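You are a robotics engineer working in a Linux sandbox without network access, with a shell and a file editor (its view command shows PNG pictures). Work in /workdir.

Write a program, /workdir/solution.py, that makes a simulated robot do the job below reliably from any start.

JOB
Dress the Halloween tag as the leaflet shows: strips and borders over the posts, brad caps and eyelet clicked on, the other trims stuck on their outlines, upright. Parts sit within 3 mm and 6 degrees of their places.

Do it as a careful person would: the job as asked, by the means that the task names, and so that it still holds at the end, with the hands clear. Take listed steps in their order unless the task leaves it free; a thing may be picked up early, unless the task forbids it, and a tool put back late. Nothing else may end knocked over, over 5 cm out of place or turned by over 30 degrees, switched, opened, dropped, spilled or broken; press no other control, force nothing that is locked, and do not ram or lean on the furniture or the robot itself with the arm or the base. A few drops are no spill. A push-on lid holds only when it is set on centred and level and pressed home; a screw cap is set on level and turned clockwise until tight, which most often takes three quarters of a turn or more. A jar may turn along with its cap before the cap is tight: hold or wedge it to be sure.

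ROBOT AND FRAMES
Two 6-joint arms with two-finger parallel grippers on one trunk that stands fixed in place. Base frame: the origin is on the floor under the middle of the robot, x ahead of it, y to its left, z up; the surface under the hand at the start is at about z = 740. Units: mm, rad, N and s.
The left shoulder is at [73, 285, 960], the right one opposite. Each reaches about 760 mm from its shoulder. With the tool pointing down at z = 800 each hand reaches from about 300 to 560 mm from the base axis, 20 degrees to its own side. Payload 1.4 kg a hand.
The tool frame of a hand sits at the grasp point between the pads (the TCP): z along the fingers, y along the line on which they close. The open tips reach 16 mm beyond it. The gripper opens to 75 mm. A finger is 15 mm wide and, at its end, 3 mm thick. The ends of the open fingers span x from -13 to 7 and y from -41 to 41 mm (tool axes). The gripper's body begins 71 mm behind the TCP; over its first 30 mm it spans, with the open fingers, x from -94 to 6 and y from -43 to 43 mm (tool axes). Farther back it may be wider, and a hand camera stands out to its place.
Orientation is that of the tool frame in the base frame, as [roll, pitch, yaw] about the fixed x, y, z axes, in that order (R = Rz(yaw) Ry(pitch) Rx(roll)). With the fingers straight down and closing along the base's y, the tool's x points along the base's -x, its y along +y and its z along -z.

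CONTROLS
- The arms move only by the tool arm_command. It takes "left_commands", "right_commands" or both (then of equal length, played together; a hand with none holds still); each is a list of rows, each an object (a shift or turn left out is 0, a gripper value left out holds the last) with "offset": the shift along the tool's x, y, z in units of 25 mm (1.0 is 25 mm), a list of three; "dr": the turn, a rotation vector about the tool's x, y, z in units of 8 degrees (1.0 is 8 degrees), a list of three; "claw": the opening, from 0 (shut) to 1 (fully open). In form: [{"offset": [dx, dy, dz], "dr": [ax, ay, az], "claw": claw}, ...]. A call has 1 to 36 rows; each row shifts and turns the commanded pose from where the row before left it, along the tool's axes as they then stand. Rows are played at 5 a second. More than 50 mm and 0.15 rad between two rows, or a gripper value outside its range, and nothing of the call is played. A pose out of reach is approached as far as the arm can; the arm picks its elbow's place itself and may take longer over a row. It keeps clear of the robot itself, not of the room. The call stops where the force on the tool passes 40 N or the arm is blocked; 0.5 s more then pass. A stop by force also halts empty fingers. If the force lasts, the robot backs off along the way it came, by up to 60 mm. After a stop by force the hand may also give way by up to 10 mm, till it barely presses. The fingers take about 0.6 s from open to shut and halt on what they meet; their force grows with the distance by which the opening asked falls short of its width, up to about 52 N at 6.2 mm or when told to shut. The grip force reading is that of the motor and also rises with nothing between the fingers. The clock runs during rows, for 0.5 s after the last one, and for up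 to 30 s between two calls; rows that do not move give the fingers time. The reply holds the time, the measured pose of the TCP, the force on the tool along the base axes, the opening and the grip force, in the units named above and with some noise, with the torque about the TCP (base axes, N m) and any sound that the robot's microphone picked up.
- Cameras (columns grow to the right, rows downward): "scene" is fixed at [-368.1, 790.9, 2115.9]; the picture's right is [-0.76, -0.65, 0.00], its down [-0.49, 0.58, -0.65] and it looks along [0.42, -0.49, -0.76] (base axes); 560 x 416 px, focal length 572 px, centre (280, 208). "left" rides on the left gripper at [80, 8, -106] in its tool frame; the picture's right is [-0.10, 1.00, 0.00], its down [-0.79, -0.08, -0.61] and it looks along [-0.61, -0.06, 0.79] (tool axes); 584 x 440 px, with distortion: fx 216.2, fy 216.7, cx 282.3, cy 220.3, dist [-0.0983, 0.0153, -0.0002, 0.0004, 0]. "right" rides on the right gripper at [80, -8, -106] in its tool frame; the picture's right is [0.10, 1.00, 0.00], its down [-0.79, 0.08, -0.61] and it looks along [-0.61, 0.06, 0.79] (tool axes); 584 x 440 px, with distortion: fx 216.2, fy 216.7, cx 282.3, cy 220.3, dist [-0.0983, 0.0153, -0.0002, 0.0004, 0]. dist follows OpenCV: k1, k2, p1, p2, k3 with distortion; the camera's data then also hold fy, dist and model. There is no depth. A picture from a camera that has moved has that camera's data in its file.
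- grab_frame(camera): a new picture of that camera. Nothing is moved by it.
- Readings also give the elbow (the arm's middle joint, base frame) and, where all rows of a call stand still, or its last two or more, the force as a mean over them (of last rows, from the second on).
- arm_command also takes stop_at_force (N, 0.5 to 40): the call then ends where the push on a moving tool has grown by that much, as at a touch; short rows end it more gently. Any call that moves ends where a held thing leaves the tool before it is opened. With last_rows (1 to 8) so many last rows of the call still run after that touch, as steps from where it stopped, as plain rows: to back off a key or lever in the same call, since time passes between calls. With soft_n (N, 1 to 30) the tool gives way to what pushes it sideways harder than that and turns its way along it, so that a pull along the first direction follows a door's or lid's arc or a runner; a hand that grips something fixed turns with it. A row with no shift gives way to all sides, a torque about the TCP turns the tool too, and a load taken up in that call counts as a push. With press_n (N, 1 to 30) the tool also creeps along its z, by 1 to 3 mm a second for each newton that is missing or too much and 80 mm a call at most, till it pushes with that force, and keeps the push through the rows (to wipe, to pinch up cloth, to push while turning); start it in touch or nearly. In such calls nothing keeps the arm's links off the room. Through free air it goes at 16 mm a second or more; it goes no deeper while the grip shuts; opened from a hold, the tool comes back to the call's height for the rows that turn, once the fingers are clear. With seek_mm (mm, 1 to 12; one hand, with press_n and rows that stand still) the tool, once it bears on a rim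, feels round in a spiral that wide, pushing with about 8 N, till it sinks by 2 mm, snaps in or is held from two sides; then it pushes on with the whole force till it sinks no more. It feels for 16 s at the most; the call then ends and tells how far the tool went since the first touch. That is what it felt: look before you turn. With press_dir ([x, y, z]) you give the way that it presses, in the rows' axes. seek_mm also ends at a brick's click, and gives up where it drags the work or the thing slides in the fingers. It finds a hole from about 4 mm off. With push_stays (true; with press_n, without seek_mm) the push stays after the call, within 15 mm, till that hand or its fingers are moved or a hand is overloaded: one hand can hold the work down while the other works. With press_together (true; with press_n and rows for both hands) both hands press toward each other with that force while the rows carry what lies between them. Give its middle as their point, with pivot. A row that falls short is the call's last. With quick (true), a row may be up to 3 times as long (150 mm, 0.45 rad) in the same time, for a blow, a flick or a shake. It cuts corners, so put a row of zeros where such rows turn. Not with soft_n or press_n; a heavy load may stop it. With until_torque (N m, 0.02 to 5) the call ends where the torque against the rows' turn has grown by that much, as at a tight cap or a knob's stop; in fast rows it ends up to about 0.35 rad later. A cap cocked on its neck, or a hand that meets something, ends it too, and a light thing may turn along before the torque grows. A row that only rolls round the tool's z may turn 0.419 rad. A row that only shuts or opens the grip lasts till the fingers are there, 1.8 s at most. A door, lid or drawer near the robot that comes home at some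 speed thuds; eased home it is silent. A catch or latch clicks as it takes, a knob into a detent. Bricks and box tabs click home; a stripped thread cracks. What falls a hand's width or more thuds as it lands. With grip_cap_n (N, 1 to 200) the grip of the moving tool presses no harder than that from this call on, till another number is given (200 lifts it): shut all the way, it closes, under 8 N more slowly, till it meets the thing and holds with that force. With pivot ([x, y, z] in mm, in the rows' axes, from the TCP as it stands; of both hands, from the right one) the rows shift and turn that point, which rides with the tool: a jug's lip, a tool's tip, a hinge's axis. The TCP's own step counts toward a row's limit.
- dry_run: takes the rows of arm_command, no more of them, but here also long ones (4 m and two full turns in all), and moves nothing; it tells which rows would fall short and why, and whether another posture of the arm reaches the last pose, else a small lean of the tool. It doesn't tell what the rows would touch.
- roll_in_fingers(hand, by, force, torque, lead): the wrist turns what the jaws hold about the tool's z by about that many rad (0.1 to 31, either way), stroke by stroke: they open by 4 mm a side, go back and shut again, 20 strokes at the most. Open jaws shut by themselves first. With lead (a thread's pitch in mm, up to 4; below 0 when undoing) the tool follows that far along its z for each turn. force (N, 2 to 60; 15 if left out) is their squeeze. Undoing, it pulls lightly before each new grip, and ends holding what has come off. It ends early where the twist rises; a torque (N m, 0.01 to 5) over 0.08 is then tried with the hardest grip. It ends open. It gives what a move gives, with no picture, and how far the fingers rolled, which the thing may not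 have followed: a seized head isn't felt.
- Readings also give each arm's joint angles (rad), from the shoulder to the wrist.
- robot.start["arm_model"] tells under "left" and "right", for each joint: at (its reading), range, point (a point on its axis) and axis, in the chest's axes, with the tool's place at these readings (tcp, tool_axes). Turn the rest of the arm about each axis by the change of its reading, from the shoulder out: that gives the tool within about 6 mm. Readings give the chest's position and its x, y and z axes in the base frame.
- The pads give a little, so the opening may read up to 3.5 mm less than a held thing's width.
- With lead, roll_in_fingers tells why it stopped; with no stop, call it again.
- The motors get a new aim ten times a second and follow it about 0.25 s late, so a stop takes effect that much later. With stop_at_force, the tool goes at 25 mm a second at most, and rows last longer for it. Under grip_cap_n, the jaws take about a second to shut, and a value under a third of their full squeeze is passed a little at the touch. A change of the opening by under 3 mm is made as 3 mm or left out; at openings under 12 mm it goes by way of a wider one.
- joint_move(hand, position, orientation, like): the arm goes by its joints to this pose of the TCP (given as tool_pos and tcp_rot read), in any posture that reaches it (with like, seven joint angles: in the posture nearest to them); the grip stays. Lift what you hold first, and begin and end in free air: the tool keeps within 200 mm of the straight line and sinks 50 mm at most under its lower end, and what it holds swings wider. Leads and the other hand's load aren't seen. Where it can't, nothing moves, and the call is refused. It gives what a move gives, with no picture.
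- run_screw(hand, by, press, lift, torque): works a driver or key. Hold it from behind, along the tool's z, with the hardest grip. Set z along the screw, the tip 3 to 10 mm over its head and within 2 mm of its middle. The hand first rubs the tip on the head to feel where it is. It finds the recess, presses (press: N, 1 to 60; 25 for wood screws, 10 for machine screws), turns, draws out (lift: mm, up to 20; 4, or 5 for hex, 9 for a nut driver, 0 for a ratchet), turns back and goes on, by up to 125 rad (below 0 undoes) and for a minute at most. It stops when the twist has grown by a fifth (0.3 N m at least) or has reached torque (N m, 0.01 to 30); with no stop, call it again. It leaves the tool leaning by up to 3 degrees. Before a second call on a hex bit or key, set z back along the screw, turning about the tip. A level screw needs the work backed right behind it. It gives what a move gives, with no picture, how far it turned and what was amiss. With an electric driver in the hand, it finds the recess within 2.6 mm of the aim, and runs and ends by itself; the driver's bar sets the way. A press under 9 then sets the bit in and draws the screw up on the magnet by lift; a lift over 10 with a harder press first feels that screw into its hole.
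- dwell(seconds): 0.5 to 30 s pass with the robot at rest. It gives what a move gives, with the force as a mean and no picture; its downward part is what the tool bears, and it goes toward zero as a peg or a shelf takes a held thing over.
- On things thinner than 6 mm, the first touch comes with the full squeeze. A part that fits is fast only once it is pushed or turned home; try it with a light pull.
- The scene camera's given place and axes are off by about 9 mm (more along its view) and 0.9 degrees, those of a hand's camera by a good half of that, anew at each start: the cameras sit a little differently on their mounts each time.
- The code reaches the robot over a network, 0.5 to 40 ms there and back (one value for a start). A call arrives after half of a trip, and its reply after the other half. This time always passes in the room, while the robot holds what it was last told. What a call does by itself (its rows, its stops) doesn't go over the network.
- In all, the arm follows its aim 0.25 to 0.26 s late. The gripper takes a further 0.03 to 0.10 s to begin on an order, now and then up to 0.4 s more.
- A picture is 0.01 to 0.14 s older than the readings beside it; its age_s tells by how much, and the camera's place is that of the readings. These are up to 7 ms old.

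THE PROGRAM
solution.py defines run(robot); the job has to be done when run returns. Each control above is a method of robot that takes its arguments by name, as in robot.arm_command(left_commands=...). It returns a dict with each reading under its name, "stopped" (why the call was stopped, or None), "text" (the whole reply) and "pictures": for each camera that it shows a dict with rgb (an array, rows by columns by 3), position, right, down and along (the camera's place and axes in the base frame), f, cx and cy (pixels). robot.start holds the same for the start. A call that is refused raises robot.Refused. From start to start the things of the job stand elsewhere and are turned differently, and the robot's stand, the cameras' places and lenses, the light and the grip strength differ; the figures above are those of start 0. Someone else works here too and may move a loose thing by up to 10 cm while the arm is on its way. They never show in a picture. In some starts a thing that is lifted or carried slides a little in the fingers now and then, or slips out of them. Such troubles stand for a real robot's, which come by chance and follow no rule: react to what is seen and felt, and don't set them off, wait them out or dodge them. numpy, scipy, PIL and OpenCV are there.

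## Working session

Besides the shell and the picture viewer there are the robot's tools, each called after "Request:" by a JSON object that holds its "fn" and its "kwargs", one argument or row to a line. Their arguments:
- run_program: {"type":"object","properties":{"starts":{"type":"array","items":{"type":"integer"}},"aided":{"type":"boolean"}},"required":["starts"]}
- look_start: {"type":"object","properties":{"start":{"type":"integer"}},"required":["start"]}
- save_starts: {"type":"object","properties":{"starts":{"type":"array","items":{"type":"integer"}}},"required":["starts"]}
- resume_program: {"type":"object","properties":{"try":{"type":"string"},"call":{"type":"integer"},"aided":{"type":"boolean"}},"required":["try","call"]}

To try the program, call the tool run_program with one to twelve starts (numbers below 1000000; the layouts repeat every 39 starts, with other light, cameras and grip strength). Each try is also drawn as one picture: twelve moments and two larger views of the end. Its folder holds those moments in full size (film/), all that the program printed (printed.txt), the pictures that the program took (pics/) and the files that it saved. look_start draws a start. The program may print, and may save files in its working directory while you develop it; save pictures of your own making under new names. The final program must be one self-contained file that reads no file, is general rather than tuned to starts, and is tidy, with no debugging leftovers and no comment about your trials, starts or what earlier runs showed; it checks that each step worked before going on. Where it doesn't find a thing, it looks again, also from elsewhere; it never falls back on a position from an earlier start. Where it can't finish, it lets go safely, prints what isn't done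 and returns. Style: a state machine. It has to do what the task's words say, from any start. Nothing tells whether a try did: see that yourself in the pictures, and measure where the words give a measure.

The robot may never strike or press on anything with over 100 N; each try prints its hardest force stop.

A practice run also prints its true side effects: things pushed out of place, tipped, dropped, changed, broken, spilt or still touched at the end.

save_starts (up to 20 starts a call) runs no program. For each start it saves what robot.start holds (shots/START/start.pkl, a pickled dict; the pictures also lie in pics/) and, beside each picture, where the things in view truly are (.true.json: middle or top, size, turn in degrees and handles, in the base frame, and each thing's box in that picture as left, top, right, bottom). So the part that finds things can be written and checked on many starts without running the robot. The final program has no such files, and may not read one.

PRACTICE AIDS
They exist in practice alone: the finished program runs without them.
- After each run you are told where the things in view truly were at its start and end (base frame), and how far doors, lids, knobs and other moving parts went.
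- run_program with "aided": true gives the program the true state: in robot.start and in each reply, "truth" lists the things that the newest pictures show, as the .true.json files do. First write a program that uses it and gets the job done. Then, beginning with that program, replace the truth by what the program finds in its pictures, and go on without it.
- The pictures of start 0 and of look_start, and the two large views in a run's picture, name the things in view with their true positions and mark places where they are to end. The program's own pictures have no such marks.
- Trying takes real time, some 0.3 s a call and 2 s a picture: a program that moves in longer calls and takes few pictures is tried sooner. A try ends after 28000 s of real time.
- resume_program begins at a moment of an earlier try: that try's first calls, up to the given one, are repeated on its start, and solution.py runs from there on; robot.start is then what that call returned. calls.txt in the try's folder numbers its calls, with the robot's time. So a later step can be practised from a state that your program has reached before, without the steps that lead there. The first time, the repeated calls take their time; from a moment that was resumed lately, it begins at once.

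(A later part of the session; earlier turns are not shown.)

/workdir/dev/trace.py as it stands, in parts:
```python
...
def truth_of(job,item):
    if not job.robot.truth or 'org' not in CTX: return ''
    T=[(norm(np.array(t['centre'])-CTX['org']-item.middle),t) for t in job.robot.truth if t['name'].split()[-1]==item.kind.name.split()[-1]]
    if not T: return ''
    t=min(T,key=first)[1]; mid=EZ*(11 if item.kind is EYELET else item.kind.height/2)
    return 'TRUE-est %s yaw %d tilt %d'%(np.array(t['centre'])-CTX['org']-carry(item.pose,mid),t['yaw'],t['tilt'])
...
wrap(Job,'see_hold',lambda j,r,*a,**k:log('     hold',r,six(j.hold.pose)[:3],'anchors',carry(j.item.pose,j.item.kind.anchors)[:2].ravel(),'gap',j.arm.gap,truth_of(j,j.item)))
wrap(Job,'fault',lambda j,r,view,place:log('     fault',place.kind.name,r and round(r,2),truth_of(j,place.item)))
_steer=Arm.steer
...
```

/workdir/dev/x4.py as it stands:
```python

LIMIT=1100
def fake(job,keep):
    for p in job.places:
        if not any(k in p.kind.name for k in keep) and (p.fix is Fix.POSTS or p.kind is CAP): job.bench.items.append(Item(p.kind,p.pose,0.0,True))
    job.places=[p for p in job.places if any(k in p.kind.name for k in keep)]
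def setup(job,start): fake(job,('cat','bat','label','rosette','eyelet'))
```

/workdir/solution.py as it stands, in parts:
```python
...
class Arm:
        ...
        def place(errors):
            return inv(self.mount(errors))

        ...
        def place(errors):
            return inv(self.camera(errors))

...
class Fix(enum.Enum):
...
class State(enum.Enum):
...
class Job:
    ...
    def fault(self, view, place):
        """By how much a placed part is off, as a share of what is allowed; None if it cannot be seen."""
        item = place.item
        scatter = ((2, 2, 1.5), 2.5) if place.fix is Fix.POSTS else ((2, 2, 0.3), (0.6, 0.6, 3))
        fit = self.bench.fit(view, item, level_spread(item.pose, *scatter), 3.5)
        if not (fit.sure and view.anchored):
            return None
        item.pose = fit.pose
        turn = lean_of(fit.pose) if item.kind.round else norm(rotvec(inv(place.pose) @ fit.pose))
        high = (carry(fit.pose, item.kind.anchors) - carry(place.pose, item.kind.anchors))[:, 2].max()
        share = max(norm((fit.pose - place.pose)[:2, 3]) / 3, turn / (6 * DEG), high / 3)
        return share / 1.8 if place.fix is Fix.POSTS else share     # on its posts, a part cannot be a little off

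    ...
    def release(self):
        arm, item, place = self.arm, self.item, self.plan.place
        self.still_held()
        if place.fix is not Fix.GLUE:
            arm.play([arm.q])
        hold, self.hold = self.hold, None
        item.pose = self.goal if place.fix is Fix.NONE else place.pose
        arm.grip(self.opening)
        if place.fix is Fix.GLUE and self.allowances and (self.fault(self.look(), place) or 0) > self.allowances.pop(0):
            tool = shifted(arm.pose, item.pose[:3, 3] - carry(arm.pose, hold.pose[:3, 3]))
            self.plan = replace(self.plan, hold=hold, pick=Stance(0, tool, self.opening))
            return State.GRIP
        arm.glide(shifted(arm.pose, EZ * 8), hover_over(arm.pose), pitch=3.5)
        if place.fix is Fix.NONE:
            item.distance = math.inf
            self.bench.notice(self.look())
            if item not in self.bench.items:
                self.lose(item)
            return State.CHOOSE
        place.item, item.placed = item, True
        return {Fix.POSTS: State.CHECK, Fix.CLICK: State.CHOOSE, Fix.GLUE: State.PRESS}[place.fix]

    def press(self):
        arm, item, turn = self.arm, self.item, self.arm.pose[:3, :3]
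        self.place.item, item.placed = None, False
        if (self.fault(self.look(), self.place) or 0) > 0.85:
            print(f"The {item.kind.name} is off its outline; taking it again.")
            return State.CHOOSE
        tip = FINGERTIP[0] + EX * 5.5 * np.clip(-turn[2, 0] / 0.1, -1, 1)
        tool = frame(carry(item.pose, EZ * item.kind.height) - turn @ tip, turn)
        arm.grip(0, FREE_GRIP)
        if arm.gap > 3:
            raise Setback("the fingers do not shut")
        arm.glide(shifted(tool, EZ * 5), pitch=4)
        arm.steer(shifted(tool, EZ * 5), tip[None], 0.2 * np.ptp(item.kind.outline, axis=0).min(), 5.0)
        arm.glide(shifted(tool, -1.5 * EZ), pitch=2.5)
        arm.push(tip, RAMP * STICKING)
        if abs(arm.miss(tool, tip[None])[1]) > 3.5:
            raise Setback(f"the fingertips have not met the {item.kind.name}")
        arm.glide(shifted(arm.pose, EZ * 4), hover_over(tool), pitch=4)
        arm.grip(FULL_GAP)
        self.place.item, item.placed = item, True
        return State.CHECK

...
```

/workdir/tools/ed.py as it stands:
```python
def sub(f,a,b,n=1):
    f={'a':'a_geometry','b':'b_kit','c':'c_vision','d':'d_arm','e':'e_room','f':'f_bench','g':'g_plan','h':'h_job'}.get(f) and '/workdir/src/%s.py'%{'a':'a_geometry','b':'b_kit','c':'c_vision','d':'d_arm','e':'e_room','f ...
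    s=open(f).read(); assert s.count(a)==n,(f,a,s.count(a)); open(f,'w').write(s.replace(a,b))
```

Request:
{"fn": "run_program", "kwargs": {
  "starts": [390,393,394,399,402,406,410,411,420,426,403,407],
  "aided": true
}}

```text
start 390: the program ran to its end; ended at 77 s after 60 calls; force stops 0; side effects: tg tag is still touched; picture: runs/039_start390/film.png
truly, at the start (base frame, mm): glitter strip middle [390.0, 90.0, 757.0], turned -90.0 degrees; glitter strip middle [390.0, -120.0, 757.0], turned -90.0 degrees; pumpkin border middle [490.0, 215.0, 757.0], turned -90.0 degrees; bone border middle [425.0, 215.0, 757.0], turned -90.0 degrees; cat picture middle [350.0, 215.0, 759.0], turned -90.0 degrees; poison label middle [485.0, -205.0, 760.0], turned -90.0 degrees; venom label middle [485.0, -285.0, 760.0], turned -90.0 degrees; paper rosette middle [383.0, -196.0, 755.0], turned -39.0 degrees; paper rosette middle [352.0, -312.0, 755.0], turned -60.0 degrees; paper rosette middle [395.0, -284.0, 755.0], turned -73.0 degrees; chipboard bat middle [266.0, 215.0, 760.0], turned -90.0 degrees; brad cap middle [284.0, -222.0, 754.0], turned 178.0 degrees; brad cap middle [287.0, -164.0, 754.0], turned 36.0 degrees; brad cap middle [333.0, -174.0, 754.0], turned 35.0 degrees; brad cap middle [313.0, -414.0, 746.0], turned 134.0 degrees; tufted eyelet middle [256.0, -314.0, 757.0], turned -168.0 degrees
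truly, at the end (base frame, mm): glitter strip middle [390.0, 90.0, 757.0], turned -90.0 degrees; glitter strip middle [390.0, -120.0, 757.0], turned -90.0 degrees; pumpkin border middle [490.0, 215.0, 757.0], turned -90.0 degrees; bone border middle [425.0, 215.0, 757.0], turned -90.0 degrees; cat picture middle [422.0, -15.0, 755.0], turned -90.0 degrees; poison label middle [485.0, -205.0, 760.0], turned -90.0 degrees; venom label middle [485.0, -285.0, 760.0], turned -90.0 degrees; paper rosette middle [383.0, -196.0, 755.0], turned -39.0 degrees; paper rosette middle [352.0, -312.0, 755.0], turned -60.0 degrees; paper rosette middle [395.0, -284.0, 755.0], turned -72.0 degrees; chipboard bat middle [266.0, 215.0, 760.0], turned -90.0 degrees; brad cap middle [284.0, -222.0, 754.0], turned 178.0 degrees; brad cap middle [287.0, -164.0, 754.0], turned 36.0 degrees; brad cap middle [333.0, -174.0, 754.0], turned 35.0 degrees; brad cap middle [313.0, -414.0, 746.0], turned 134.0 degrees; tufted eyelet middle [256.0, -312.0, 757.0], turned 110.0 degrees
                           ~^^^
  File "solution.py", line 1993, in release
    if place.fix is Fix.GLUE and self.allowances and (self.fault(self.look(), place) or 0) > self.allowances.pop(0):
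                                                      ~~~~~~~~~~^^^^^^^^^^^^^^^^^^^^
  File "solution.py", line 2126, in g
    r=f(s,*a,**k); after(s,r,*a,**k); return r
  File "solution.py", line 1820, in fault
    fit = self.bench.fit(view, item, level_spread(item.pose, *scatter), 3.5)
                                                  ^^^^^^^^^
AttributeError: 'NoneType' object has no attribute 'pose'

calls 60 sim 77 real 127 cpu 6 tries [1, 0, 0, 0, 0, 0, 0, 0]

start 393: the program ran to its end; ended at 80 s after 61 calls; force stops 0; side effects: none; picture: runs/039_start393/film.png
truly, at the start (base frame, mm): glitter strip middle [540.0, 240.0, 757.0], turned -90.0 degrees; glitter strip middle [540.0, 30.0, 757.0], turned -90.0 degrees; pumpkin border middle [640.0, 365.0, 757.0], turned -90.0 degrees; bone border middle [575.0, 365.0, 757.0], turned -90.0 degrees; cat picture middle [500.0, 365.0, 759.0], turned -90.0 degrees; poison label middle [635.0, -55.0, 760.0], turned -90.0 degrees; venom label middle [635.0, -135.0, 760.0], turned -90.0 degrees; paper rosette middle [520.0, -65.0, 755.0], turned -158.0 degrees; paper rosette middle [579.0, -96.0, 757.0], turned 47.0 degrees; paper rosette middle [517.0, -144.0, 755.0], turned 57.0 degrees; chipboard bat middle [416.0, 365.0, 760.0], turned -90.0 degrees; brad cap middle [501.0, -259.0, 746.0], turned 69.0 degrees; brad cap middle [372.0, -86.0, 754.0], turned -112.0 degrees; brad cap middle [420.0, -292.0, 746.0], turned -156.0 degrees; brad cap middle [345.0, -172.0, 746.0], turned -175.0 degrees; tufted eyelet middle [370.0, 32.0, 757.0], turned -3.0 degrees
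truly, at the end (base frame, mm): glitter strip middle [540.0, 240.0, 757.0], turned -90.0 degrees; glitter strip middle [540.0, 30.0, 757.0], turned -90.0 degrees; pumpkin border middle [641.0, 365.0, 757.0], turned -90.0 degrees; bone border middle [575.0, 365.0, 757.0], turned -90.0 degrees; cat picture middle [573.0, 135.0, 755.0], turned -90.0 degrees; poison label middle [635.0, -55.0, 760.0], turned -90.0 degrees; venom label middle [635.0, -135.0, 760.0], turned -90.0 degrees; paper rosette middle [520.0, -65.0, 755.0], turned -158.0 degrees; paper rosette middle [579.0, -96.0, 757.0], turned 47.0 degrees; paper rosette middle [517.0, -144.0, 755.0], turned 56.0 degrees; chipboard bat middle [416.0, 365.0, 760.0], turned -90.0 degrees; brad cap middle [501.0, -259.0, 746.0], turned 69.0 degrees; brad cap middle [372.0, -86.0, 754.0], turned -112.0 degrees; brad cap middle [420.0, -292.0, 746.0], turned -156.0 degrees; brad cap middle [345.0, -172.0, 746.0], turned -175.0 degrees; tufted eyelet middle [370.0, 30.0, 757.0], turned -86.0 degrees
                           ~^^^
  File "solution.py", line 1993, in release
    if place.fix is Fix.GLUE and self.allowances and (self.fault(self.look(), place) or 0) > self.allowances.pop(0):
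                                                      ~~~~~~~~~~^^^^^^^^^^^^^^^^^^^^
  File "solution.py", line 2126, in g
    r=f(s,*a,**k); after(s,r,*a,**k); return r
  File "solution.py", line 1820, in fault
    fit = self.bench.fit(view, item, level_spread(item.pose, *scatter), 3.5)
                                                  ^^^^^^^^^
AttributeError: 'NoneType' object has no attribute 'pose'

calls 61 sim 80 real 126 cpu 6 tries [1, 0, 0, 0, 0, 0, 0, 0]

start 394: the program ran to its end; ended at 103 s after 80 calls; force stops 0; side effects: none; picture: runs/039_start394/film.png
truly, at the start (base frame, mm): glitter strip middle [540.0, 90.0, 757.0], turned -90.0 degrees; glitter strip middle [540.0, -120.0, 757.0], turned -90.0 degrees; pumpkin border middle [640.0, 215.0, 757.0], turned -90.0 degrees; bone border middle [575.0, 215.0, 757.0], turned -90.0 degrees; cat picture middle [500.0, 215.0, 759.0], turned -90.0 degrees; poison label middle [635.0, -205.0, 760.0], turned -90.0 degrees; venom label middle [635.0, -285.0, 760.0], turned -90.0 degrees; paper rosette middle [522.0, -201.0, 755.0], turned 178.0 degrees; paper rosette middle [560.0, -245.0, 763.0], turned -90.0 degrees; paper rosette middle [560.0, -305.0, 763.0], turned -90.0 degrees; chipboard bat middle [416.0, 215.0, 760.0], turned -90.0 degrees; brad cap middle [449.0, -195.0, 754.0], turned 131.0 degrees; brad cap middle [450.0, -247.0, 754.0], turned -12.0 degrees; brad cap middle [366.0, -322.0, 754.0], turned 57.0 degrees; brad cap middle [435.0, -370.0, 746.0], turned -82.0 degrees; tufted eyelet middle [409.0, -411.0, 749.0], turned 147.0 degrees
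truly, at the end (base frame, mm): glitter strip middle [540.0, 90.0, 757.0], turned -90.0 degrees; glitter strip middle [540.0, -120.0, 757.0], turned -90.0 degrees; pumpkin border middle [640.0, 215.0, 757.0], turned -90.0 degrees; bone border middle [575.0, 215.0, 757.0], turned -90.0 degrees; cat picture middle [574.0, -15.0, 755.0], turned -89.0 degrees; poison label middle [635.0, -205.0, 760.0], turned -90.0 degrees; venom label middle [635.0, -285.0, 760.0], turned -90.0 degrees; paper rosette middle [522.0, -201.0, 755.0], turned 178.0 degrees; paper rosette middle [560.0, -245.0, 763.0], turned -90.0 degrees; paper rosette middle [560.0, -305.0, 763.0], turned -90.0 degrees; chipboard bat middle [416.0, 215.0, 760.0], turned -90.0 degrees; brad cap middle [449.0, -195.0, 754.0], turned 131.0 degrees; brad cap middle [450.0, -247.0, 754.0], turned -12.0 degrees; brad cap middle [366.0, -322.0, 754.0], turned 57.0 degrees; brad cap middle [435.0, -370.0, 746.0], turned -82.0 degrees; tufted eyelet middle [409.0, -411.0, 749.0], turned 147.0 degrees
                           ~^^^
  File "solution.py", line 1993, in release
    if place.fix is Fix.GLUE and self.allowances and (self.fault(self.look(), place) or 0) > self.allowances.pop(0):
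                                                      ~~~~~~~~~~^^^^^^^^^^^^^^^^^^^^
  File "solution.py", line 2126, in g
    r=f(s,*a,**k); after(s,r,*a,**k); return r
  File "solution.py", line 1820, in fault
    fit = self.bench.fit(view, item, level_spread(item.pose, *scatter), 3.5)
                                                  ^^^^^^^^^
AttributeError: 'NoneType' object has no attribute 'pose'

calls 80 sim 103 real 152 cpu 8 tries [1, 0, 0, 0, 0, 0, 0, 0]

start 399: the program ran to its end; ended at 135 s after 95 calls; force stops 0; side effects: none; picture: runs/039_start399/film.png
truly, at the start (base frame, mm): glitter strip middle [540.0, 90.0, 757.0], turned -90.0 degrees; glitter strip middle [540.0, -120.0, 757.0], turned -90.0 degrees; pumpkin border middle [640.0, 215.0, 757.0], turned -90.0 degrees; bone border middle [575.0, 215.0, 757.0], turned -90.0 degrees; cat picture middle [500.0, 215.0, 759.0], turned -90.0 degrees; poison label middle [635.0, -205.0, 760.0], turned -90.0 degrees; venom label middle [635.0, -285.0, 760.0], turned -90.0 degrees; paper rosette middle [513.0, -145.0, 755.0], turned 108.0 degrees; paper rosette middle [503.0, -274.0, 755.0], turned -174.0 degrees; paper rosette middle [560.0, -305.0, 763.0], turned -90.0 degrees; chipboard bat middle [416.0, 215.0, 760.0], turned -90.0 degrees; brad cap middle [428.0, -155.0, 754.0], turned -143.0 degrees; brad cap middle [330.0, 96.0, 746.0], turned 16.0 degrees; brad cap middle [337.0, -209.0, 746.0], turned 75.0 degrees; brad cap middle [365.0, -391.0, 746.0], turned 88.0 degrees; tufted eyelet middle [376.0, -18.0, 757.0], turned -90.0 degrees
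truly, at the end (base frame, mm): glitter strip middle [540.0, 90.0, 757.0], turned -90.0 degrees; glitter strip middle [540.0, -120.0, 757.0], turned -90.0 degrees; pumpkin border middle [640.0, 215.0, 757.0], turned -90.0 degrees; bone border middle [575.0, 215.0, 757.0], turned -90.0 degrees; cat picture middle [574.0, -17.0, 755.0], turned -90.0 degrees; venom label middle [635.0, -285.0, 760.0], turned -90.0 degrees; paper rosette middle [513.0, -145.0, 755.0], turned 108.0 degrees; paper rosette middle [560.0, -305.0, 763.0], turned -90.0 degrees; chipboard bat middle [416.0, 215.0, 760.0], turned -90.0 degrees; brad cap middle [428.0, -155.0, 754.0], turned -143.0 degrees; brad cap middle [330.0, 96.0, 746.0], turned 16.0 degrees; brad cap middle [337.0, -209.0, 746.0], turned 75.0 degrees; brad cap middle [365.0, -391.0, 746.0], turned 88.0 degrees; tufted eyelet middle [378.0, -18.0, 757.0], turned -7.0 degrees; jumbo tag middle [540.0, -15.0, 756.0], turned -90.0 degrees; tag project board middle [525.0, -15.0, 748.0], turned -90.0 degrees
                           ~^^^
  File "solution.py", line 1993, in release
    if place.fix is Fix.GLUE and self.allowances and (self.fault(self.look(), place) or 0) > self.allowances.pop(0):
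                                                      ~~~~~~~~~~^^^^^^^^^^^^^^^^^^^^
  File "solution.py", line 2126, in g
    r=f(s,*a,**k); after(s,r,*a,**k); return r
  File "solution.py", line 1820, in fault
    fit = self.bench.fit(view, item, level_spread(item.pose, *scatter), 3.5)
                                                  ^^^^^^^^^
AttributeError: 'NoneType' object has no attribute 'pose'

calls 95 sim 135 real 203 cpu 9 tries [2, 0, 0, 0, 0, 0, 0, 0]

start 402: the program ran to its end; ended at 90 s after 70 calls; force stops 0; side effects: none; picture: runs/039_start402/film.png
truly, at the start (base frame, mm): glitter strip middle [540.0, 190.0, 757.0], turned -90.0 degrees; glitter strip middle [540.0, -20.0, 757.0], turned -90.0 degrees; pumpkin border middle [640.0, 315.0, 757.0], turned -90.0 degrees; bone border middle [575.0, 315.0, 757.0], turned -90.0 degrees; cat picture middle [500.0, 315.0, 759.0], turned -90.0 degrees; poison label middle [635.0, -105.0, 760.0], turned -90.0 degrees; venom label middle [635.0, -185.0, 760.0], turned -90.0 degrees; paper rosette middle [579.0, -106.0, 755.0], turned 155.0 degrees; paper rosette middle [504.0, -161.0, 755.0], turned 9.0 degrees; paper rosette middle [525.0, -200.0, 755.0], turned -172.0 degrees; chipboard bat middle [416.0, 315.0, 760.0], turned -90.0 degrees; brad cap middle [336.0, -38.0, 746.0], turned -139.0 degrees; brad cap middle [759.0, -153.0, 746.0], turned -62.0 degrees; brad cap middle [328.0, -183.0, 746.0], turned -28.0 degrees; brad cap middle [514.0, -242.0, 754.0], turned 23.0 degrees; tufted eyelet middle [331.0, -123.0, 749.0], turned 154.0 degrees
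truly, at the end (base frame, mm): glitter strip middle [540.0, 190.0, 757.0], turned -90.0 degrees; glitter strip middle [540.0, -20.0, 757.0], turned -90.0 degrees; bone border middle [575.0, 315.0, 757.0], turned -90.0 degrees; cat picture middle [572.0, 88.0, 755.0], turned -90.0 degrees; poison label middle [635.0, -105.0, 760.0], turned -90.0 degrees; venom label middle [635.0, -185.0, 760.0], turned -90.0 degrees; paper rosette middle [579.0, -106.0, 755.0], turned 155.0 degrees; paper rosette middle [504.0, -161.0, 755.0], turned 9.0 degrees; paper rosette middle [525.0, -200.0, 755.0], turned -172.0 degrees; chipboard bat middle [416.0, 315.0, 760.0], turned -90.0 degrees; brad cap middle [336.0, -38.0, 746.0], turned -139.0 degrees; brad cap middle [759.0, -153.0, 746.0], turned -62.0 degrees; brad cap middle [328.0, -183.0, 746.0], turned -28.0 degrees; brad cap middle [514.0, -242.0, 754.0], turned 23.0 degrees; tufted eyelet middle [331.0, -123.0, 749.0], turned 154.0 degrees; jumbo tag middle [540.0, 85.0, 756.0], turned -90.0 degrees
                           ~^^^
  File "solution.py", line 1993, in release
    if place.fix is Fix.GLUE and self.allowances and (self.fault(self.look(), place) or 0) > self.allowances.pop(0):
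                                                      ~~~~~~~~~~^^^^^^^^^^^^^^^^^^^^
  File "solution.py", line 2126, in g
    r=f(s,*a,**k); after(s,r,*a,**k); return r
  File "solution.py", line 1820, in fault
    fit = self.bench.fit(view, item, level_spread(item.pose, *scatter), 3.5)
                                                  ^^^^^^^^^
AttributeError: 'NoneType' object has no attribute 'pose'

calls 70 sim 90 real 134 cpu 7 tries [1, 0, 0, 0, 0, 0, 0, 0]

start 406: the program ran to its end; ended at 217 s after 143 calls; force stops 0; side effects: none; picture: runs/039_start406/film.png
truly, at the start (base frame, mm): glitter strip middle [540.0, 40.0, 757.0], turned -90.0 degrees; glitter strip middle [540.0, -170.0, 757.0], turned -90.0 degrees; pumpkin border middle [640.0, 165.0, 757.0], turned -90.0 degrees; bone border middle [575.0, 165.0, 757.0], turned -90.0 degrees; cat picture middle [500.0, 165.0, 759.0], turned -90.0 degrees; poison label middle [635.0, -255.0, 760.0], turned -90.0 degrees; venom label middle [635.0, -335.0, 760.0], turned -90.0 degrees; paper rosette middle [560.0, -235.0, 763.0], turned -90.0 degrees; paper rosette middle [560.0, -295.0, 763.0], turned -90.0 degrees; paper rosette middle [541.0, -346.0, 757.0], turned -19.0 degrees; chipboard bat middle [416.0, 165.0, 760.0], turned -90.0 degrees; brad cap middle [340.0, 8.0, 746.0], turned 33.0 degrees; brad cap middle [336.0, -139.0, 746.0], turned -76.0 degrees; brad cap middle [498.0, -259.0, 754.0], turned 100.0 degrees; brad cap middle [664.0, -202.0, 754.0], turned -128.0 degrees; tufted eyelet middle [434.0, -203.0, 757.0], turned 106.0 degrees
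truly, at the end (base frame, mm): glitter strip middle [540.0, 40.0, 757.0], turned -90.0 degrees; glitter strip middle [540.0, -170.0, 757.0], turned -90.0 degrees; pumpkin border middle [640.0, 165.0, 757.0], turned -90.0 degrees; bone border middle [575.0, 165.0, 757.0], turned -90.0 degrees; cat picture middle [574.0, -66.0, 755.0], turned -90.0 degrees; venom label middle [635.0, -335.0, 760.0], turned -90.0 degrees; paper rosette middle [560.0, -235.0, 763.0], turned -90.0 degrees; paper rosette middle [560.0, -295.0, 763.0], turned -90.0 degrees; paper rosette middle [541.0, -346.0, 757.0], turned -19.0 degrees; chipboard bat middle [416.0, 165.0, 760.0], turned -90.0 degrees; brad cap middle [340.0, 8.0, 746.0], turned 33.0 degrees; brad cap middle [336.0, -139.0, 746.0], turned -76.0 degrees; brad cap middle [498.0, -259.0, 754.0], turned 100.0 degrees; tufted eyelet middle [436.0, -203.0, 757.0], turned 24.0 degrees; jumbo tag middle [540.0, -65.0, 756.0], turned -90.0 degrees; tag project board middle [525.0, -65.0, 748.0], turned -90.0 degrees
                           ~^^^
  File "solution.py", line 1993, in release
    if place.fix is Fix.GLUE and self.allowances and (self.fault(self.look(), place) or 0) > self.allowances.pop(0):
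                                                      ~~~~~~~~~~^^^^^^^^^^^^^^^^^^^^
  File "solution.py", line 2126, in g
    r=f(s,*a,**k); after(s,r,*a,**k); return r
  File "solution.py", line 1820, in fault
    fit = self.bench.fit(view, item, level_spread(item.pose, *scatter), 3.5)
                                                  ^^^^^^^^^
AttributeError: 'NoneType' object has no attribute 'pose'

calls 143 sim 217 real 298 cpu 15 tries [6, 0, 0, 0, 0, 0, 0, 0]

start 410: the program ran to its end; ended at 89 s after 71 calls; force stops 0; side effects: tg tag is still touched; picture: runs/039_start410/film.png
truly, at the start (base frame, mm): glitter strip middle [540.0, 240.0, 757.0], turned -90.0 degrees; glitter strip middle [540.0, 30.0, 757.0], turned -90.0 degrees; pumpkin border middle [640.0, 365.0, 757.0], turned -90.0 degrees; bone border middle [575.0, 365.0, 757.0], turned -90.0 degrees; cat picture middle [500.0, 365.0, 759.0], turned -90.0 degrees; poison label middle [635.0, -55.0, 760.0], turned -90.0 degrees; venom label middle [635.0, -135.0, 760.0], turned -90.0 degrees; paper rosette middle [517.0, -78.0, 755.0], turned -81.0 degrees; paper rosette middle [503.0, -158.0, 755.0], turned 146.0 degrees; paper rosette middle [559.0, -112.0, 758.0], turned -180.0 degrees; chipboard bat middle [416.0, 365.0, 760.0], turned -90.0 degrees; brad cap middle [376.0, 244.0, 754.0], turned -51.0 degrees; brad cap middle [438.0, -180.0, 754.0], turned -74.0 degrees; brad cap middle [372.0, -81.0, 754.0], turned -84.0 degrees; brad cap middle [459.0, -106.0, 754.0], turned 171.0 degrees; tufted eyelet middle [357.0, 11.0, 755.0], turned 155.0 degrees
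truly, at the end (base frame, mm): glitter strip middle [540.0, 240.0, 757.0], turned -90.0 degrees; glitter strip middle [540.0, 30.0, 757.0], turned -90.0 degrees; pumpkin border middle [640.0, 365.0, 757.0], turned -90.0 degrees; bone border middle [575.0, 365.0, 757.0], turned -90.0 degrees; cat picture middle [572.0, 137.0, 755.0], turned -90.0 degrees; poison label middle [635.0, -55.0, 760.0], turned -90.0 degrees; venom label middle [635.0, -135.0, 760.0], turned -90.0 degrees; paper rosette middle [517.0, -78.0, 755.0], turned -81.0 degrees; paper rosette middle [503.0, -158.0, 755.0], turned 146.0 degrees; paper rosette middle [559.0, -112.0, 758.0], turned -180.0 degrees; chipboard bat middle [416.0, 365.0, 760.0], turned -90.0 degrees; brad cap middle [376.0, 244.0, 754.0], turned -51.0 degrees; brad cap middle [438.0, -180.0, 754.0], turned -74.0 degrees; brad cap middle [372.0, -81.0, 754.0], turned -84.0 degrees; brad cap middle [459.0, -106.0, 754.0], turned 171.0 degrees; tufted eyelet middle [357.0, 11.0, 755.0], turned 156.0 degrees
                           ~^^^
  File "solution.py", line 1993, in release
    if place.fix is Fix.GLUE and self.allowances and (self.fault(self.look(), place) or 0) > self.allowances.pop(0):
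                                                      ~~~~~~~~~~^^^^^^^^^^^^^^^^^^^^
  File "solution.py", line 2126, in g
    r=f(s,*a,**k); after(s,r,*a,**k); return r
  File "solution.py", line 1820, in fault
    fit = self.bench.fit(view, item, level_spread(item.pose, *scatter), 3.5)
                                                  ^^^^^^^^^
AttributeError: 'NoneType' object has no attribute 'pose'

calls 71 sim 89 real 137 cpu 7 tries [1, 0, 0, 0, 0, 0, 0, 0]

start 411: the program ran to its end; ended at 89 s after 72 calls; force stops 0; side effects: none; picture: runs/039_start411/film.png
truly, at the start (base frame, mm): glitter strip middle [440.0, 40.0, 757.0], turned -90.0 degrees; glitter strip middle [440.0, -170.0, 757.0], turned -90.0 degrees; pumpkin border middle [540.0, 165.0, 757.0], turned -90.0 degrees; bone border middle [475.0, 165.0, 757.0], turned -90.0 degrees; cat picture middle [400.0, 165.0, 759.0], turned -90.0 degrees; poison label middle [535.0, -255.0, 760.0], turned -90.0 degrees; venom label middle [535.0, -335.0, 760.0], turned -90.0 degrees; paper rosette middle [423.0, -251.0, 755.0], turned 113.0 degrees; paper rosette middle [471.0, -321.0, 755.0], turned 154.0 degrees; paper rosette middle [407.0, -365.0, 755.0], turned -76.0 degrees; chipboard bat middle [316.0, 165.0, 760.0], turned -90.0 degrees; brad cap middle [339.0, -479.0, 746.0], turned 111.0 degrees; brad cap middle [270.0, -455.0, 746.0], turned 27.0 degrees; brad cap middle [300.0, -214.0, 754.0], turned 114.0 degrees; brad cap middle [559.0, -449.0, 746.0], turned 163.0 degrees; tufted eyelet middle [580.0, -345.0, 757.0], turned 8.0 degrees
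truly, at the end (base frame, mm): glitter strip middle [440.0, 40.0, 757.0], turned -90.0 degrees; glitter strip middle [440.0, -170.0, 757.0], turned -90.0 degrees; pumpkin border middle [540.0, 165.0, 757.0], turned -90.0 degrees; bone border middle [475.0, 165.0, 757.0], turned -90.0 degrees; cat picture middle [474.0, -65.0, 755.0], turned -90.0 degrees; poison label middle [535.0, -255.0, 760.0], turned -90.0 degrees; venom label middle [535.0, -335.0, 760.0], turned -90.0 degrees; paper rosette middle [423.0, -251.0, 755.0], turned 113.0 degrees; paper rosette middle [471.0, -321.0, 755.0], turned 154.0 degrees; paper rosette middle [407.0, -365.0, 755.0], turned -76.0 degrees; chipboard bat middle [316.0, 165.0, 760.0], turned -90.0 degrees; brad cap middle [339.0, -479.0, 746.0], turned 111.0 degrees; brad cap middle [270.0, -455.0, 746.0], turned 27.0 degrees; brad cap middle [300.0, -214.0, 754.0], turned 114.0 degrees; brad cap middle [559.0, -449.0, 746.0], turned 163.0 degrees; tufted eyelet middle [580.0, -345.0, 757.0], turned 9.0 degrees
                           ~^^^
  File "solution.py", line 1993, in release
    if place.fix is Fix.GLUE and self.allowances and (self.fault(self.look(), place) or 0) > self.allowances.pop(0):
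                                                      ~~~~~~~~~~^^^^^^^^^^^^^^^^^^^^
  File "solution.py", line 2126, in g
    r=f(s,*a,**k); after(s,r,*a,**k); return r
  File "solution.py", line 1820, in fault
    fit = self.bench.fit(view, item, level_spread(item.pose, *scatter), 3.5)
                                                  ^^^^^^^^^
AttributeError: 'NoneType' object has no attribute 'pose'

calls 72 sim 89 real 141 cpu 7 tries [1, 0, 0, 0, 0, 0, 0, 0]

start 420: the program ran to its end; ended at 85 s after 65 calls; force stops 0; side effects: none; picture: runs/039_start420/film.png
truly, at the start (base frame, mm): glitter strip middle [490.0, 140.0, 757.0], turned -90.0 degrees; glitter strip middle [490.0, -70.0, 757.0], turned -90.0 degrees; pumpkin border middle [590.0, 265.0, 757.0], turned -90.0 degrees; bone border middle [525.0, 265.0, 757.0], turned -90.0 degrees; cat picture middle [450.0, 265.0, 759.0], turned -90.0 degrees; poison label middle [585.0, -155.0, 760.0], turned -90.0 degrees; venom label middle [585.0, -235.0, 760.0], turned -90.0 degrees; paper rosette middle [462.0, -129.0, 755.0], turned 125.0 degrees; paper rosette middle [451.0, -202.0, 755.0], turned 50.0 degrees; paper rosette middle [487.0, -252.0, 755.0], turned -171.0 degrees; chipboard bat middle [366.0, 265.0, 760.0], turned -90.0 degrees; brad cap middle [410.0, -174.0, 754.0], turned -22.0 degrees; brad cap middle [549.0, -247.0, 754.0], turned 73.0 degrees; brad cap middle [336.0, 105.0, 754.0], turned -126.0 degrees; brad cap middle [301.0, -223.0, 746.0], turned -72.0 degrees; tufted eyelet middle [302.0, -289.0, 754.0], turned 149.0 degrees
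truly, at the end (base frame, mm): glitter strip middle [490.0, 140.0, 757.0], turned -90.0 degrees; glitter strip middle [490.0, -70.0, 757.0], turned -90.0 degrees; pumpkin border middle [590.0, 265.0, 757.0], turned -90.0 degrees; bone border middle [525.0, 265.0, 757.0], turned -90.0 degrees; cat picture middle [522.0, 37.0, 755.0], turned -90.0 degrees; poison label middle [585.0, -155.0, 760.0], turned -90.0 degrees; venom label middle [585.0, -235.0, 760.0], turned -90.0 degrees; paper rosette middle [462.0, -129.0, 755.0], turned 125.0 degrees; paper rosette middle [451.0, -202.0, 755.0], turned 50.0 degrees; paper rosette middle [487.0, -252.0, 755.0], turned -171.0 degrees; brad cap middle [410.0, -174.0, 754.0], turned -23.0 degrees; brad cap middle [549.0, -247.0, 754.0], turned 73.0 degrees; brad cap middle [336.0, 105.0, 754.0], turned -126.0 degrees; brad cap middle [301.0, -223.0, 746.0], turned -72.0 degrees; tufted eyelet middle [301.0, -289.0, 754.0], turned 149.0 degrees; jumbo tag middle [490.0, 35.0, 756.0], turned -90.0 degrees
                           ~^^^
  File "solution.py", line 1993, in release
    if place.fix is Fix.GLUE and self.allowances and (self.fault(self.look(), place) or 0) > self.allowances.pop(0):
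                                                      ~~~~~~~~~~^^^^^^^^^^^^^^^^^^^^
  File "solution.py", line 2126, in g
    r=f(s,*a,**k); after(s,r,*a,**k); return r
  File "solution.py", line 1820, in fault
    fit = self.bench.fit(view, item, level_spread(item.pose, *scatter), 3.5)
                                                  ^^^^^^^^^
AttributeError: 'NoneType' object has no attribute 'pose'

calls 65 sim 85 real 129 cpu 6 tries [1, 0, 0, 0, 0, 0, 0, 0]

start 426: the program ran to its end; ended at 84 s after 65 calls; force stops 0; side effects: none; picture: runs/039_start426/film.png
truly, at the start (base frame, mm): glitter strip middle [440.0, 240.0, 757.0], turned -90.0 degrees; glitter strip middle [440.0, 30.0, 757.0], turned -90.0 degrees; pumpkin border middle [540.0, 365.0, 757.0], turned -90.0 degrees; bone border middle [475.0, 365.0, 757.0], turned -90.0 degrees; cat picture middle [400.0, 365.0, 759.0], turned -90.0 degrees; poison label middle [535.0, -55.0, 760.0], turned -90.0 degrees; venom label middle [535.0, -135.0, 760.0], turned -90.0 degrees; paper rosette middle [448.0, 2.0, 755.0], turned -116.0 degrees; paper rosette middle [460.0, -95.0, 763.0], turned -90.0 degrees; paper rosette middle [407.0, -118.0, 755.0], turned -60.0 degrees; chipboard bat middle [316.0, 365.0, 760.0], turned -90.0 degrees; brad cap middle [259.0, -219.0, 746.0], turned -83.0 degrees; brad cap middle [337.0, -127.0, 754.0], turned -72.0 degrees; brad cap middle [233.0, 185.0, 746.0], turned -107.0 degrees; brad cap middle [342.0, -78.0, 754.0], turned 60.0 degrees; tufted eyelet middle [498.0, -9.0, 757.0], turned -45.0 degrees
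truly, at the end (base frame, mm): glitter strip middle [440.0, 240.0, 757.0], turned -90.0 degrees; glitter strip middle [440.0, 30.0, 757.0], turned -90.0 degrees; pumpkin border middle [540.0, 365.0, 757.0], turned -90.0 degrees; bone border middle [475.0, 365.0, 757.0], turned -90.0 degrees; cat picture middle [471.0, 135.0, 755.0], turned -90.0 degrees; poison label middle [535.0, -55.0, 760.0], turned -90.0 degrees; venom label middle [535.0, -135.0, 760.0], turned -90.0 degrees; paper rosette middle [448.0, 2.0, 755.0], turned -116.0 degrees; paper rosette middle [460.0, -95.0, 763.0], turned -90.0 degrees; paper rosette middle [407.0, -118.0, 755.0], turned -60.0 degrees; chipboard bat middle [316.0, 365.0, 760.0], turned -90.0 degrees; brad cap middle [259.0, -219.0, 746.0], turned -83.0 degrees; brad cap middle [337.0, -127.0, 754.0], turned -72.0 degrees; brad cap middle [233.0, 185.0, 746.0], turned -107.0 degrees; brad cap middle [342.0, -78.0, 754.0], turned 60.0 degrees; tufted eyelet middle [499.0, -7.0, 757.0], turned 38.0 degrees
                           ~^^^
  File "solution.py", line 1993, in release
    if place.fix is Fix.GLUE and self.allowances and (self.fault(self.look(), place) or 0) > self.allowances.pop(0):
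                                                      ~~~~~~~~~~^^^^^^^^^^^^^^^^^^^^
  File "solution.py", line 2126, in g
    r=f(s,*a,**k); after(s,r,*a,**k); return r
  File "solution.py", line 1820, in fault
    fit = self.bench.fit(view, item, level_spread(item.pose, *scatter), 3.5)
                                                  ^^^^^^^^^
AttributeError: 'NoneType' object has no attribute 'pose'

calls 65 sim 84 real 128 cpu 6 tries [1, 0, 0, 0, 0, 0, 0, 0]

start 403: the program ran to its end; ended at 85 s after 64 calls; force stops 0; side effects: none; picture: runs/039_start403/film.png
truly, at the start (base frame, mm): glitter strip middle [490.0, 190.0, 757.0], turned -90.0 degrees; glitter strip middle [490.0, -20.0, 757.0], turned -90.0 degrees; pumpkin border middle [590.0, 315.0, 757.0], turned -90.0 degrees; bone border middle [525.0, 315.0, 757.0], turned -90.0 degrees; cat picture middle [450.0, 315.0, 759.0], turned -90.0 degrees; poison label middle [585.0, -105.0, 760.0], turned -90.0 degrees; venom label middle [585.0, -185.0, 760.0], turned -90.0 degrees; paper rosette middle [492.0, -143.0, 758.0], turned -73.0 degrees; paper rosette middle [453.0, -176.0, 755.0], turned 68.0 degrees; paper rosette middle [510.0, -205.0, 763.0], turned -90.0 degrees; chipboard bat middle [366.0, 315.0, 760.0], turned -90.0 degrees; brad cap middle [319.0, 99.0, 754.0], turned 70.0 degrees; brad cap middle [422.0, -315.0, 746.0], turned 58.0 degrees; brad cap middle [327.0, -285.0, 746.0], turned 101.0 degrees; brad cap middle [323.0, -97.0, 754.0], turned 92.0 degrees; tufted eyelet middle [287.0, -187.0, 749.0], turned -138.0 degrees
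truly, at the end (base frame, mm): glitter strip middle [490.0, 190.0, 757.0], turned -90.0 degrees; glitter strip middle [490.0, -20.0, 757.0], turned -90.0 degrees; pumpkin border middle [590.0, 315.0, 757.0], turned -90.0 degrees; bone border middle [525.0, 315.0, 757.0], turned -90.0 degrees; cat picture middle [522.0, 86.0, 755.0], turned -90.0 degrees; poison label middle [585.0, -105.0, 760.0], turned -90.0 degrees; venom label middle [585.0, -185.0, 760.0], turned -90.0 degrees; paper rosette middle [492.0, -143.0, 758.0], turned -73.0 degrees; paper rosette middle [453.0, -176.0, 755.0], turned 68.0 degrees; paper rosette middle [510.0, -205.0, 763.0], turned -90.0 degrees; chipboard bat middle [366.0, 315.0, 760.0], turned -90.0 degrees; brad cap middle [319.0, 99.0, 754.0], turned 70.0 degrees; brad cap middle [422.0, -315.0, 746.0], turned 58.0 degrees; brad cap middle [327.0, -285.0, 746.0], turned 101.0 degrees; brad cap middle [323.0, -97.0, 754.0], turned 92.0 degrees; tufted eyelet middle [287.0, -187.0, 749.0], turned -138.0 degrees
                           ~^^^
  File "solution.py", line 1993, in release
    if place.fix is Fix.GLUE and self.allowances and (self.fault(self.look(), place) or 0) > self.allowances.pop(0):
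                                                      ~~~~~~~~~~^^^^^^^^^^^^^^^^^^^^
  File "solution.py", line 2126, in g
    r=f(s,*a,**k); after(s,r,*a,**k); return r
  File "solution.py", line 1820, in fault
    fit = self.bench.fit(view, item, level_spread(item.pose, *scatter), 3.5)
                                                  ^^^^^^^^^
AttributeError: 'NoneType' object has no attribute 'pose'

calls 64 sim 85 real 127 cpu 6 tries [1, 0, 0, 0, 0, 0, 0, 0]

start 407: the program ran to its end; ended at 77 s after 60 calls; force stops 0; side effects: none; picture: runs/039_start407/film.png
truly, at the start (base frame, mm): glitter strip middle [390.0, 190.0, 757.0], turned -90.0 degrees; glitter strip middle [390.0, -20.0, 757.0], turned -90.0 degrees; pumpkin border middle [490.0, 315.0, 757.0], turned -90.0 degrees; bone border middle [425.0, 315.0, 757.0], turned -90.0 degrees; cat picture middle [350.0, 315.0, 759.0], turned -90.0 degrees; poison label middle [485.0, -105.0, 760.0], turned -90.0 degrees; venom label middle [485.0, -185.0, 760.0], turned -90.0 degrees; paper rosette middle [389.0, -108.0, 755.0], turned -4.0 degrees; paper rosette middle [357.0, -185.0, 755.0], turned 125.0 degrees; paper rosette middle [410.0, -205.0, 763.0], turned -90.0 degrees; chipboard bat middle [266.0, 315.0, 760.0], turned -90.0 degrees; brad cap middle [444.0, -316.0, 746.0], turned 10.0 degrees; brad cap middle [259.0, -182.0, 754.0], turned 21.0 degrees; brad cap middle [178.0, -86.0, 746.0], turned -125.0 degrees; brad cap middle [282.0, -306.0, 746.0], turned 122.0 degrees; tufted eyelet middle [298.0, -104.0, 757.0], turned -166.0 degrees
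truly, at the end (base frame, mm): glitter strip middle [390.0, 190.0, 757.0], turned -90.0 degrees; glitter strip middle [390.0, -20.0, 757.0], turned -90.0 degrees; pumpkin border middle [490.0, 315.0, 757.0], turned -90.0 degrees; bone border middle [425.0, 315.0, 757.0], turned -90.0 degrees; cat picture middle [422.0, 84.0, 755.0], turned -90.0 degrees; poison label middle [485.0, -105.0, 760.0], turned -90.0 degrees; venom label middle [485.0, -185.0, 760.0], turned -90.0 degrees; paper rosette middle [389.0, -108.0, 755.0], turned -4.0 degrees; paper rosette middle [357.0, -185.0, 755.0], turned 126.0 degrees; paper rosette middle [410.0, -205.0, 763.0], turned -90.0 degrees; chipboard bat middle [266.0, 315.0, 760.0], turned -90.0 degrees; brad cap middle [444.0, -316.0, 746.0], turned 10.0 degrees; brad cap middle [259.0, -182.0, 754.0], turned 21.0 degrees; brad cap middle [178.0, -86.0, 746.0], turned -125.0 degrees; brad cap middle [282.0, -306.0, 746.0], turned 122.0 degrees; tufted eyelet middle [298.0, -102.0, 757.0], turned 111.0 degrees
                           ~^^^
  File "solution.py", line 1993, in release
    if place.fix is Fix.GLUE and self.allowances and (self.fault(self.look(), place) or 0) > self.allowances.pop(0):
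                                                      ~~~~~~~~~~^^^^^^^^^^^^^^^^^^^^
  File "solution.py", line 2126, in g
    r=f(s,*a,**k); after(s,r,*a,**k); return r
  File "solution.py", line 1820, in fault
    fit = self.bench.fit(view, item, level_spread(item.pose, *scatter), 3.5)
                                                  ^^^^^^^^^
AttributeError: 'NoneType' object has no attribute 'pose'

calls 60 sim 77 real 116 cpu 6 tries [1, 0, 0, 0, 0, 0, 0, 0]
```

```bash
cd /workdir && PYTHONPATH=tools python - <<'EOF'
from ed import sub
sub('h','''        item = place.item
        scatter''','''        item = place.item or self.item
        scatter''')
sub('h','''        self.place.item, item.placed = None, False
        if (self.fault''','''        if (self.fault''')
sub('h','''        place.item, item.placed = item, True
        return {Fix.POSTS: State.CHECK, Fix.CLICK: State.CHOOSE, Fix.GLUE: State.PRESS}[place.fix]
''','''        if place.fix is Fix.GLUE:
            return State.PRESS
        place.item, item.placed = item, True
        return State.CHECK if place.fix is Fix.POSTS else State.CHOOSE
''')
sub('dev/trace.py',"truth_of(j,place.item)","truth_of(j,place.item or j.item)")
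EOF
cat src/*.py dev/trace.py dev/x4.py > solution.py && python -c "import solution"; grep -E "^\[|!!|call|dry" runs/039_start406/trace.txt | cut -c1-190 | sed -n '3,60p'; grep -E "!!|call|dry|APPR" runs/039_start399/trace.txt | cut -c1-200
```

```text
[46 t58 r86 c6] CHOOSE bra(-199,72,179) bra(-204,-73,0) bra(-42,-194,0) eye(-102,-148,91) bra(123,-136,0) ora(19,-170,0) pur(19,-230,0) gre(2,-281,25)
[46 t58 r87 c6] APPROACH cat picture right at [-40.  223.9  19.7] 90/48/0 gap 68 cost 14.4 to GLUE [33.  0.  0.]
[49 t65 r98 c7] APPROACH cat picture left at [-36.9 231.2  19.3] -90/0/0 gap 68 cost 14.5 to NONE [-140.  150.   -5.]
[54 t80 r114 c8] GRIP 
[65 t93 r132 c8] CARRY 
[68 t97 r138 c8] LAY goal [-140.   150.    -4.7] -90/0/0 open 70
[70 t101 r143 c8] RELEASE 
[74 t105 r150 c9] CHOOSE 
[74 t105 r150 c9] APPROACH cat picture right at [-140.   145.6   12.8] 90/39/0 gap 68 cost 11.5 to GLUE [33.  0.  0.]
[79 t120 r166 c10] APPROACH cat picture right at [-141.5  171.7   12. ] 90/39/1 gap 60 cost 14.8 to GLUE [33.  0.  0.]
[82 t124 r172 c11] APPROACH cat picture left at [-140.4  135.    12.4] -90/0/-1 gap 68 cost 18.8 to NONE [-130.  130.   -5.]
[87 t139 r188 c12] GRIP 
[96 t151 r206 c12] CARRY 
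[99 t156 r214 c12] LAY goal [-130.   130.    -4.7] -135/0/0 open 70
[101 t160 r218 c12] RELEASE 
[105 t164 r224 c12] CHOOSE bra(-196,72,179) bra(-204,-73,0) bra(-42,-194,0) eye(-102,-148,91) bra(123,-136,0) ora(19,-170,0) pur(19,-230,0) gre(2,-281,25)
[105 t164 r225 c13] APPROACH cat picture right at [-143.   117.    12.8] 45/39/0 gap 68 cost 11.5 to GLUE [33.  0.  0.]
[111 t179 r241 c14] GRIP 
[123 t195 r260 c14] CARRY 
[126 t201 r268 c14] LAY goal [33.  0.  0.] 90/40/0 open 62
[141 t216 r289 c14] RELEASE 
Traceback (most recent call last):
[38 t49 r74 c6] APPROACH cat picture left at [-40.  230.   19.3] 90/0/0 gap 68 cost 14.6 to NONE [-140.  150.   -5.]
[61 t87 r132 c8] APPROACH cat picture right at [-144.   146.    12.3] 45/44/0 gap 68 cost 11.3 to GLUE [33.  0.  0.]
Traceback (most recent call last):
```

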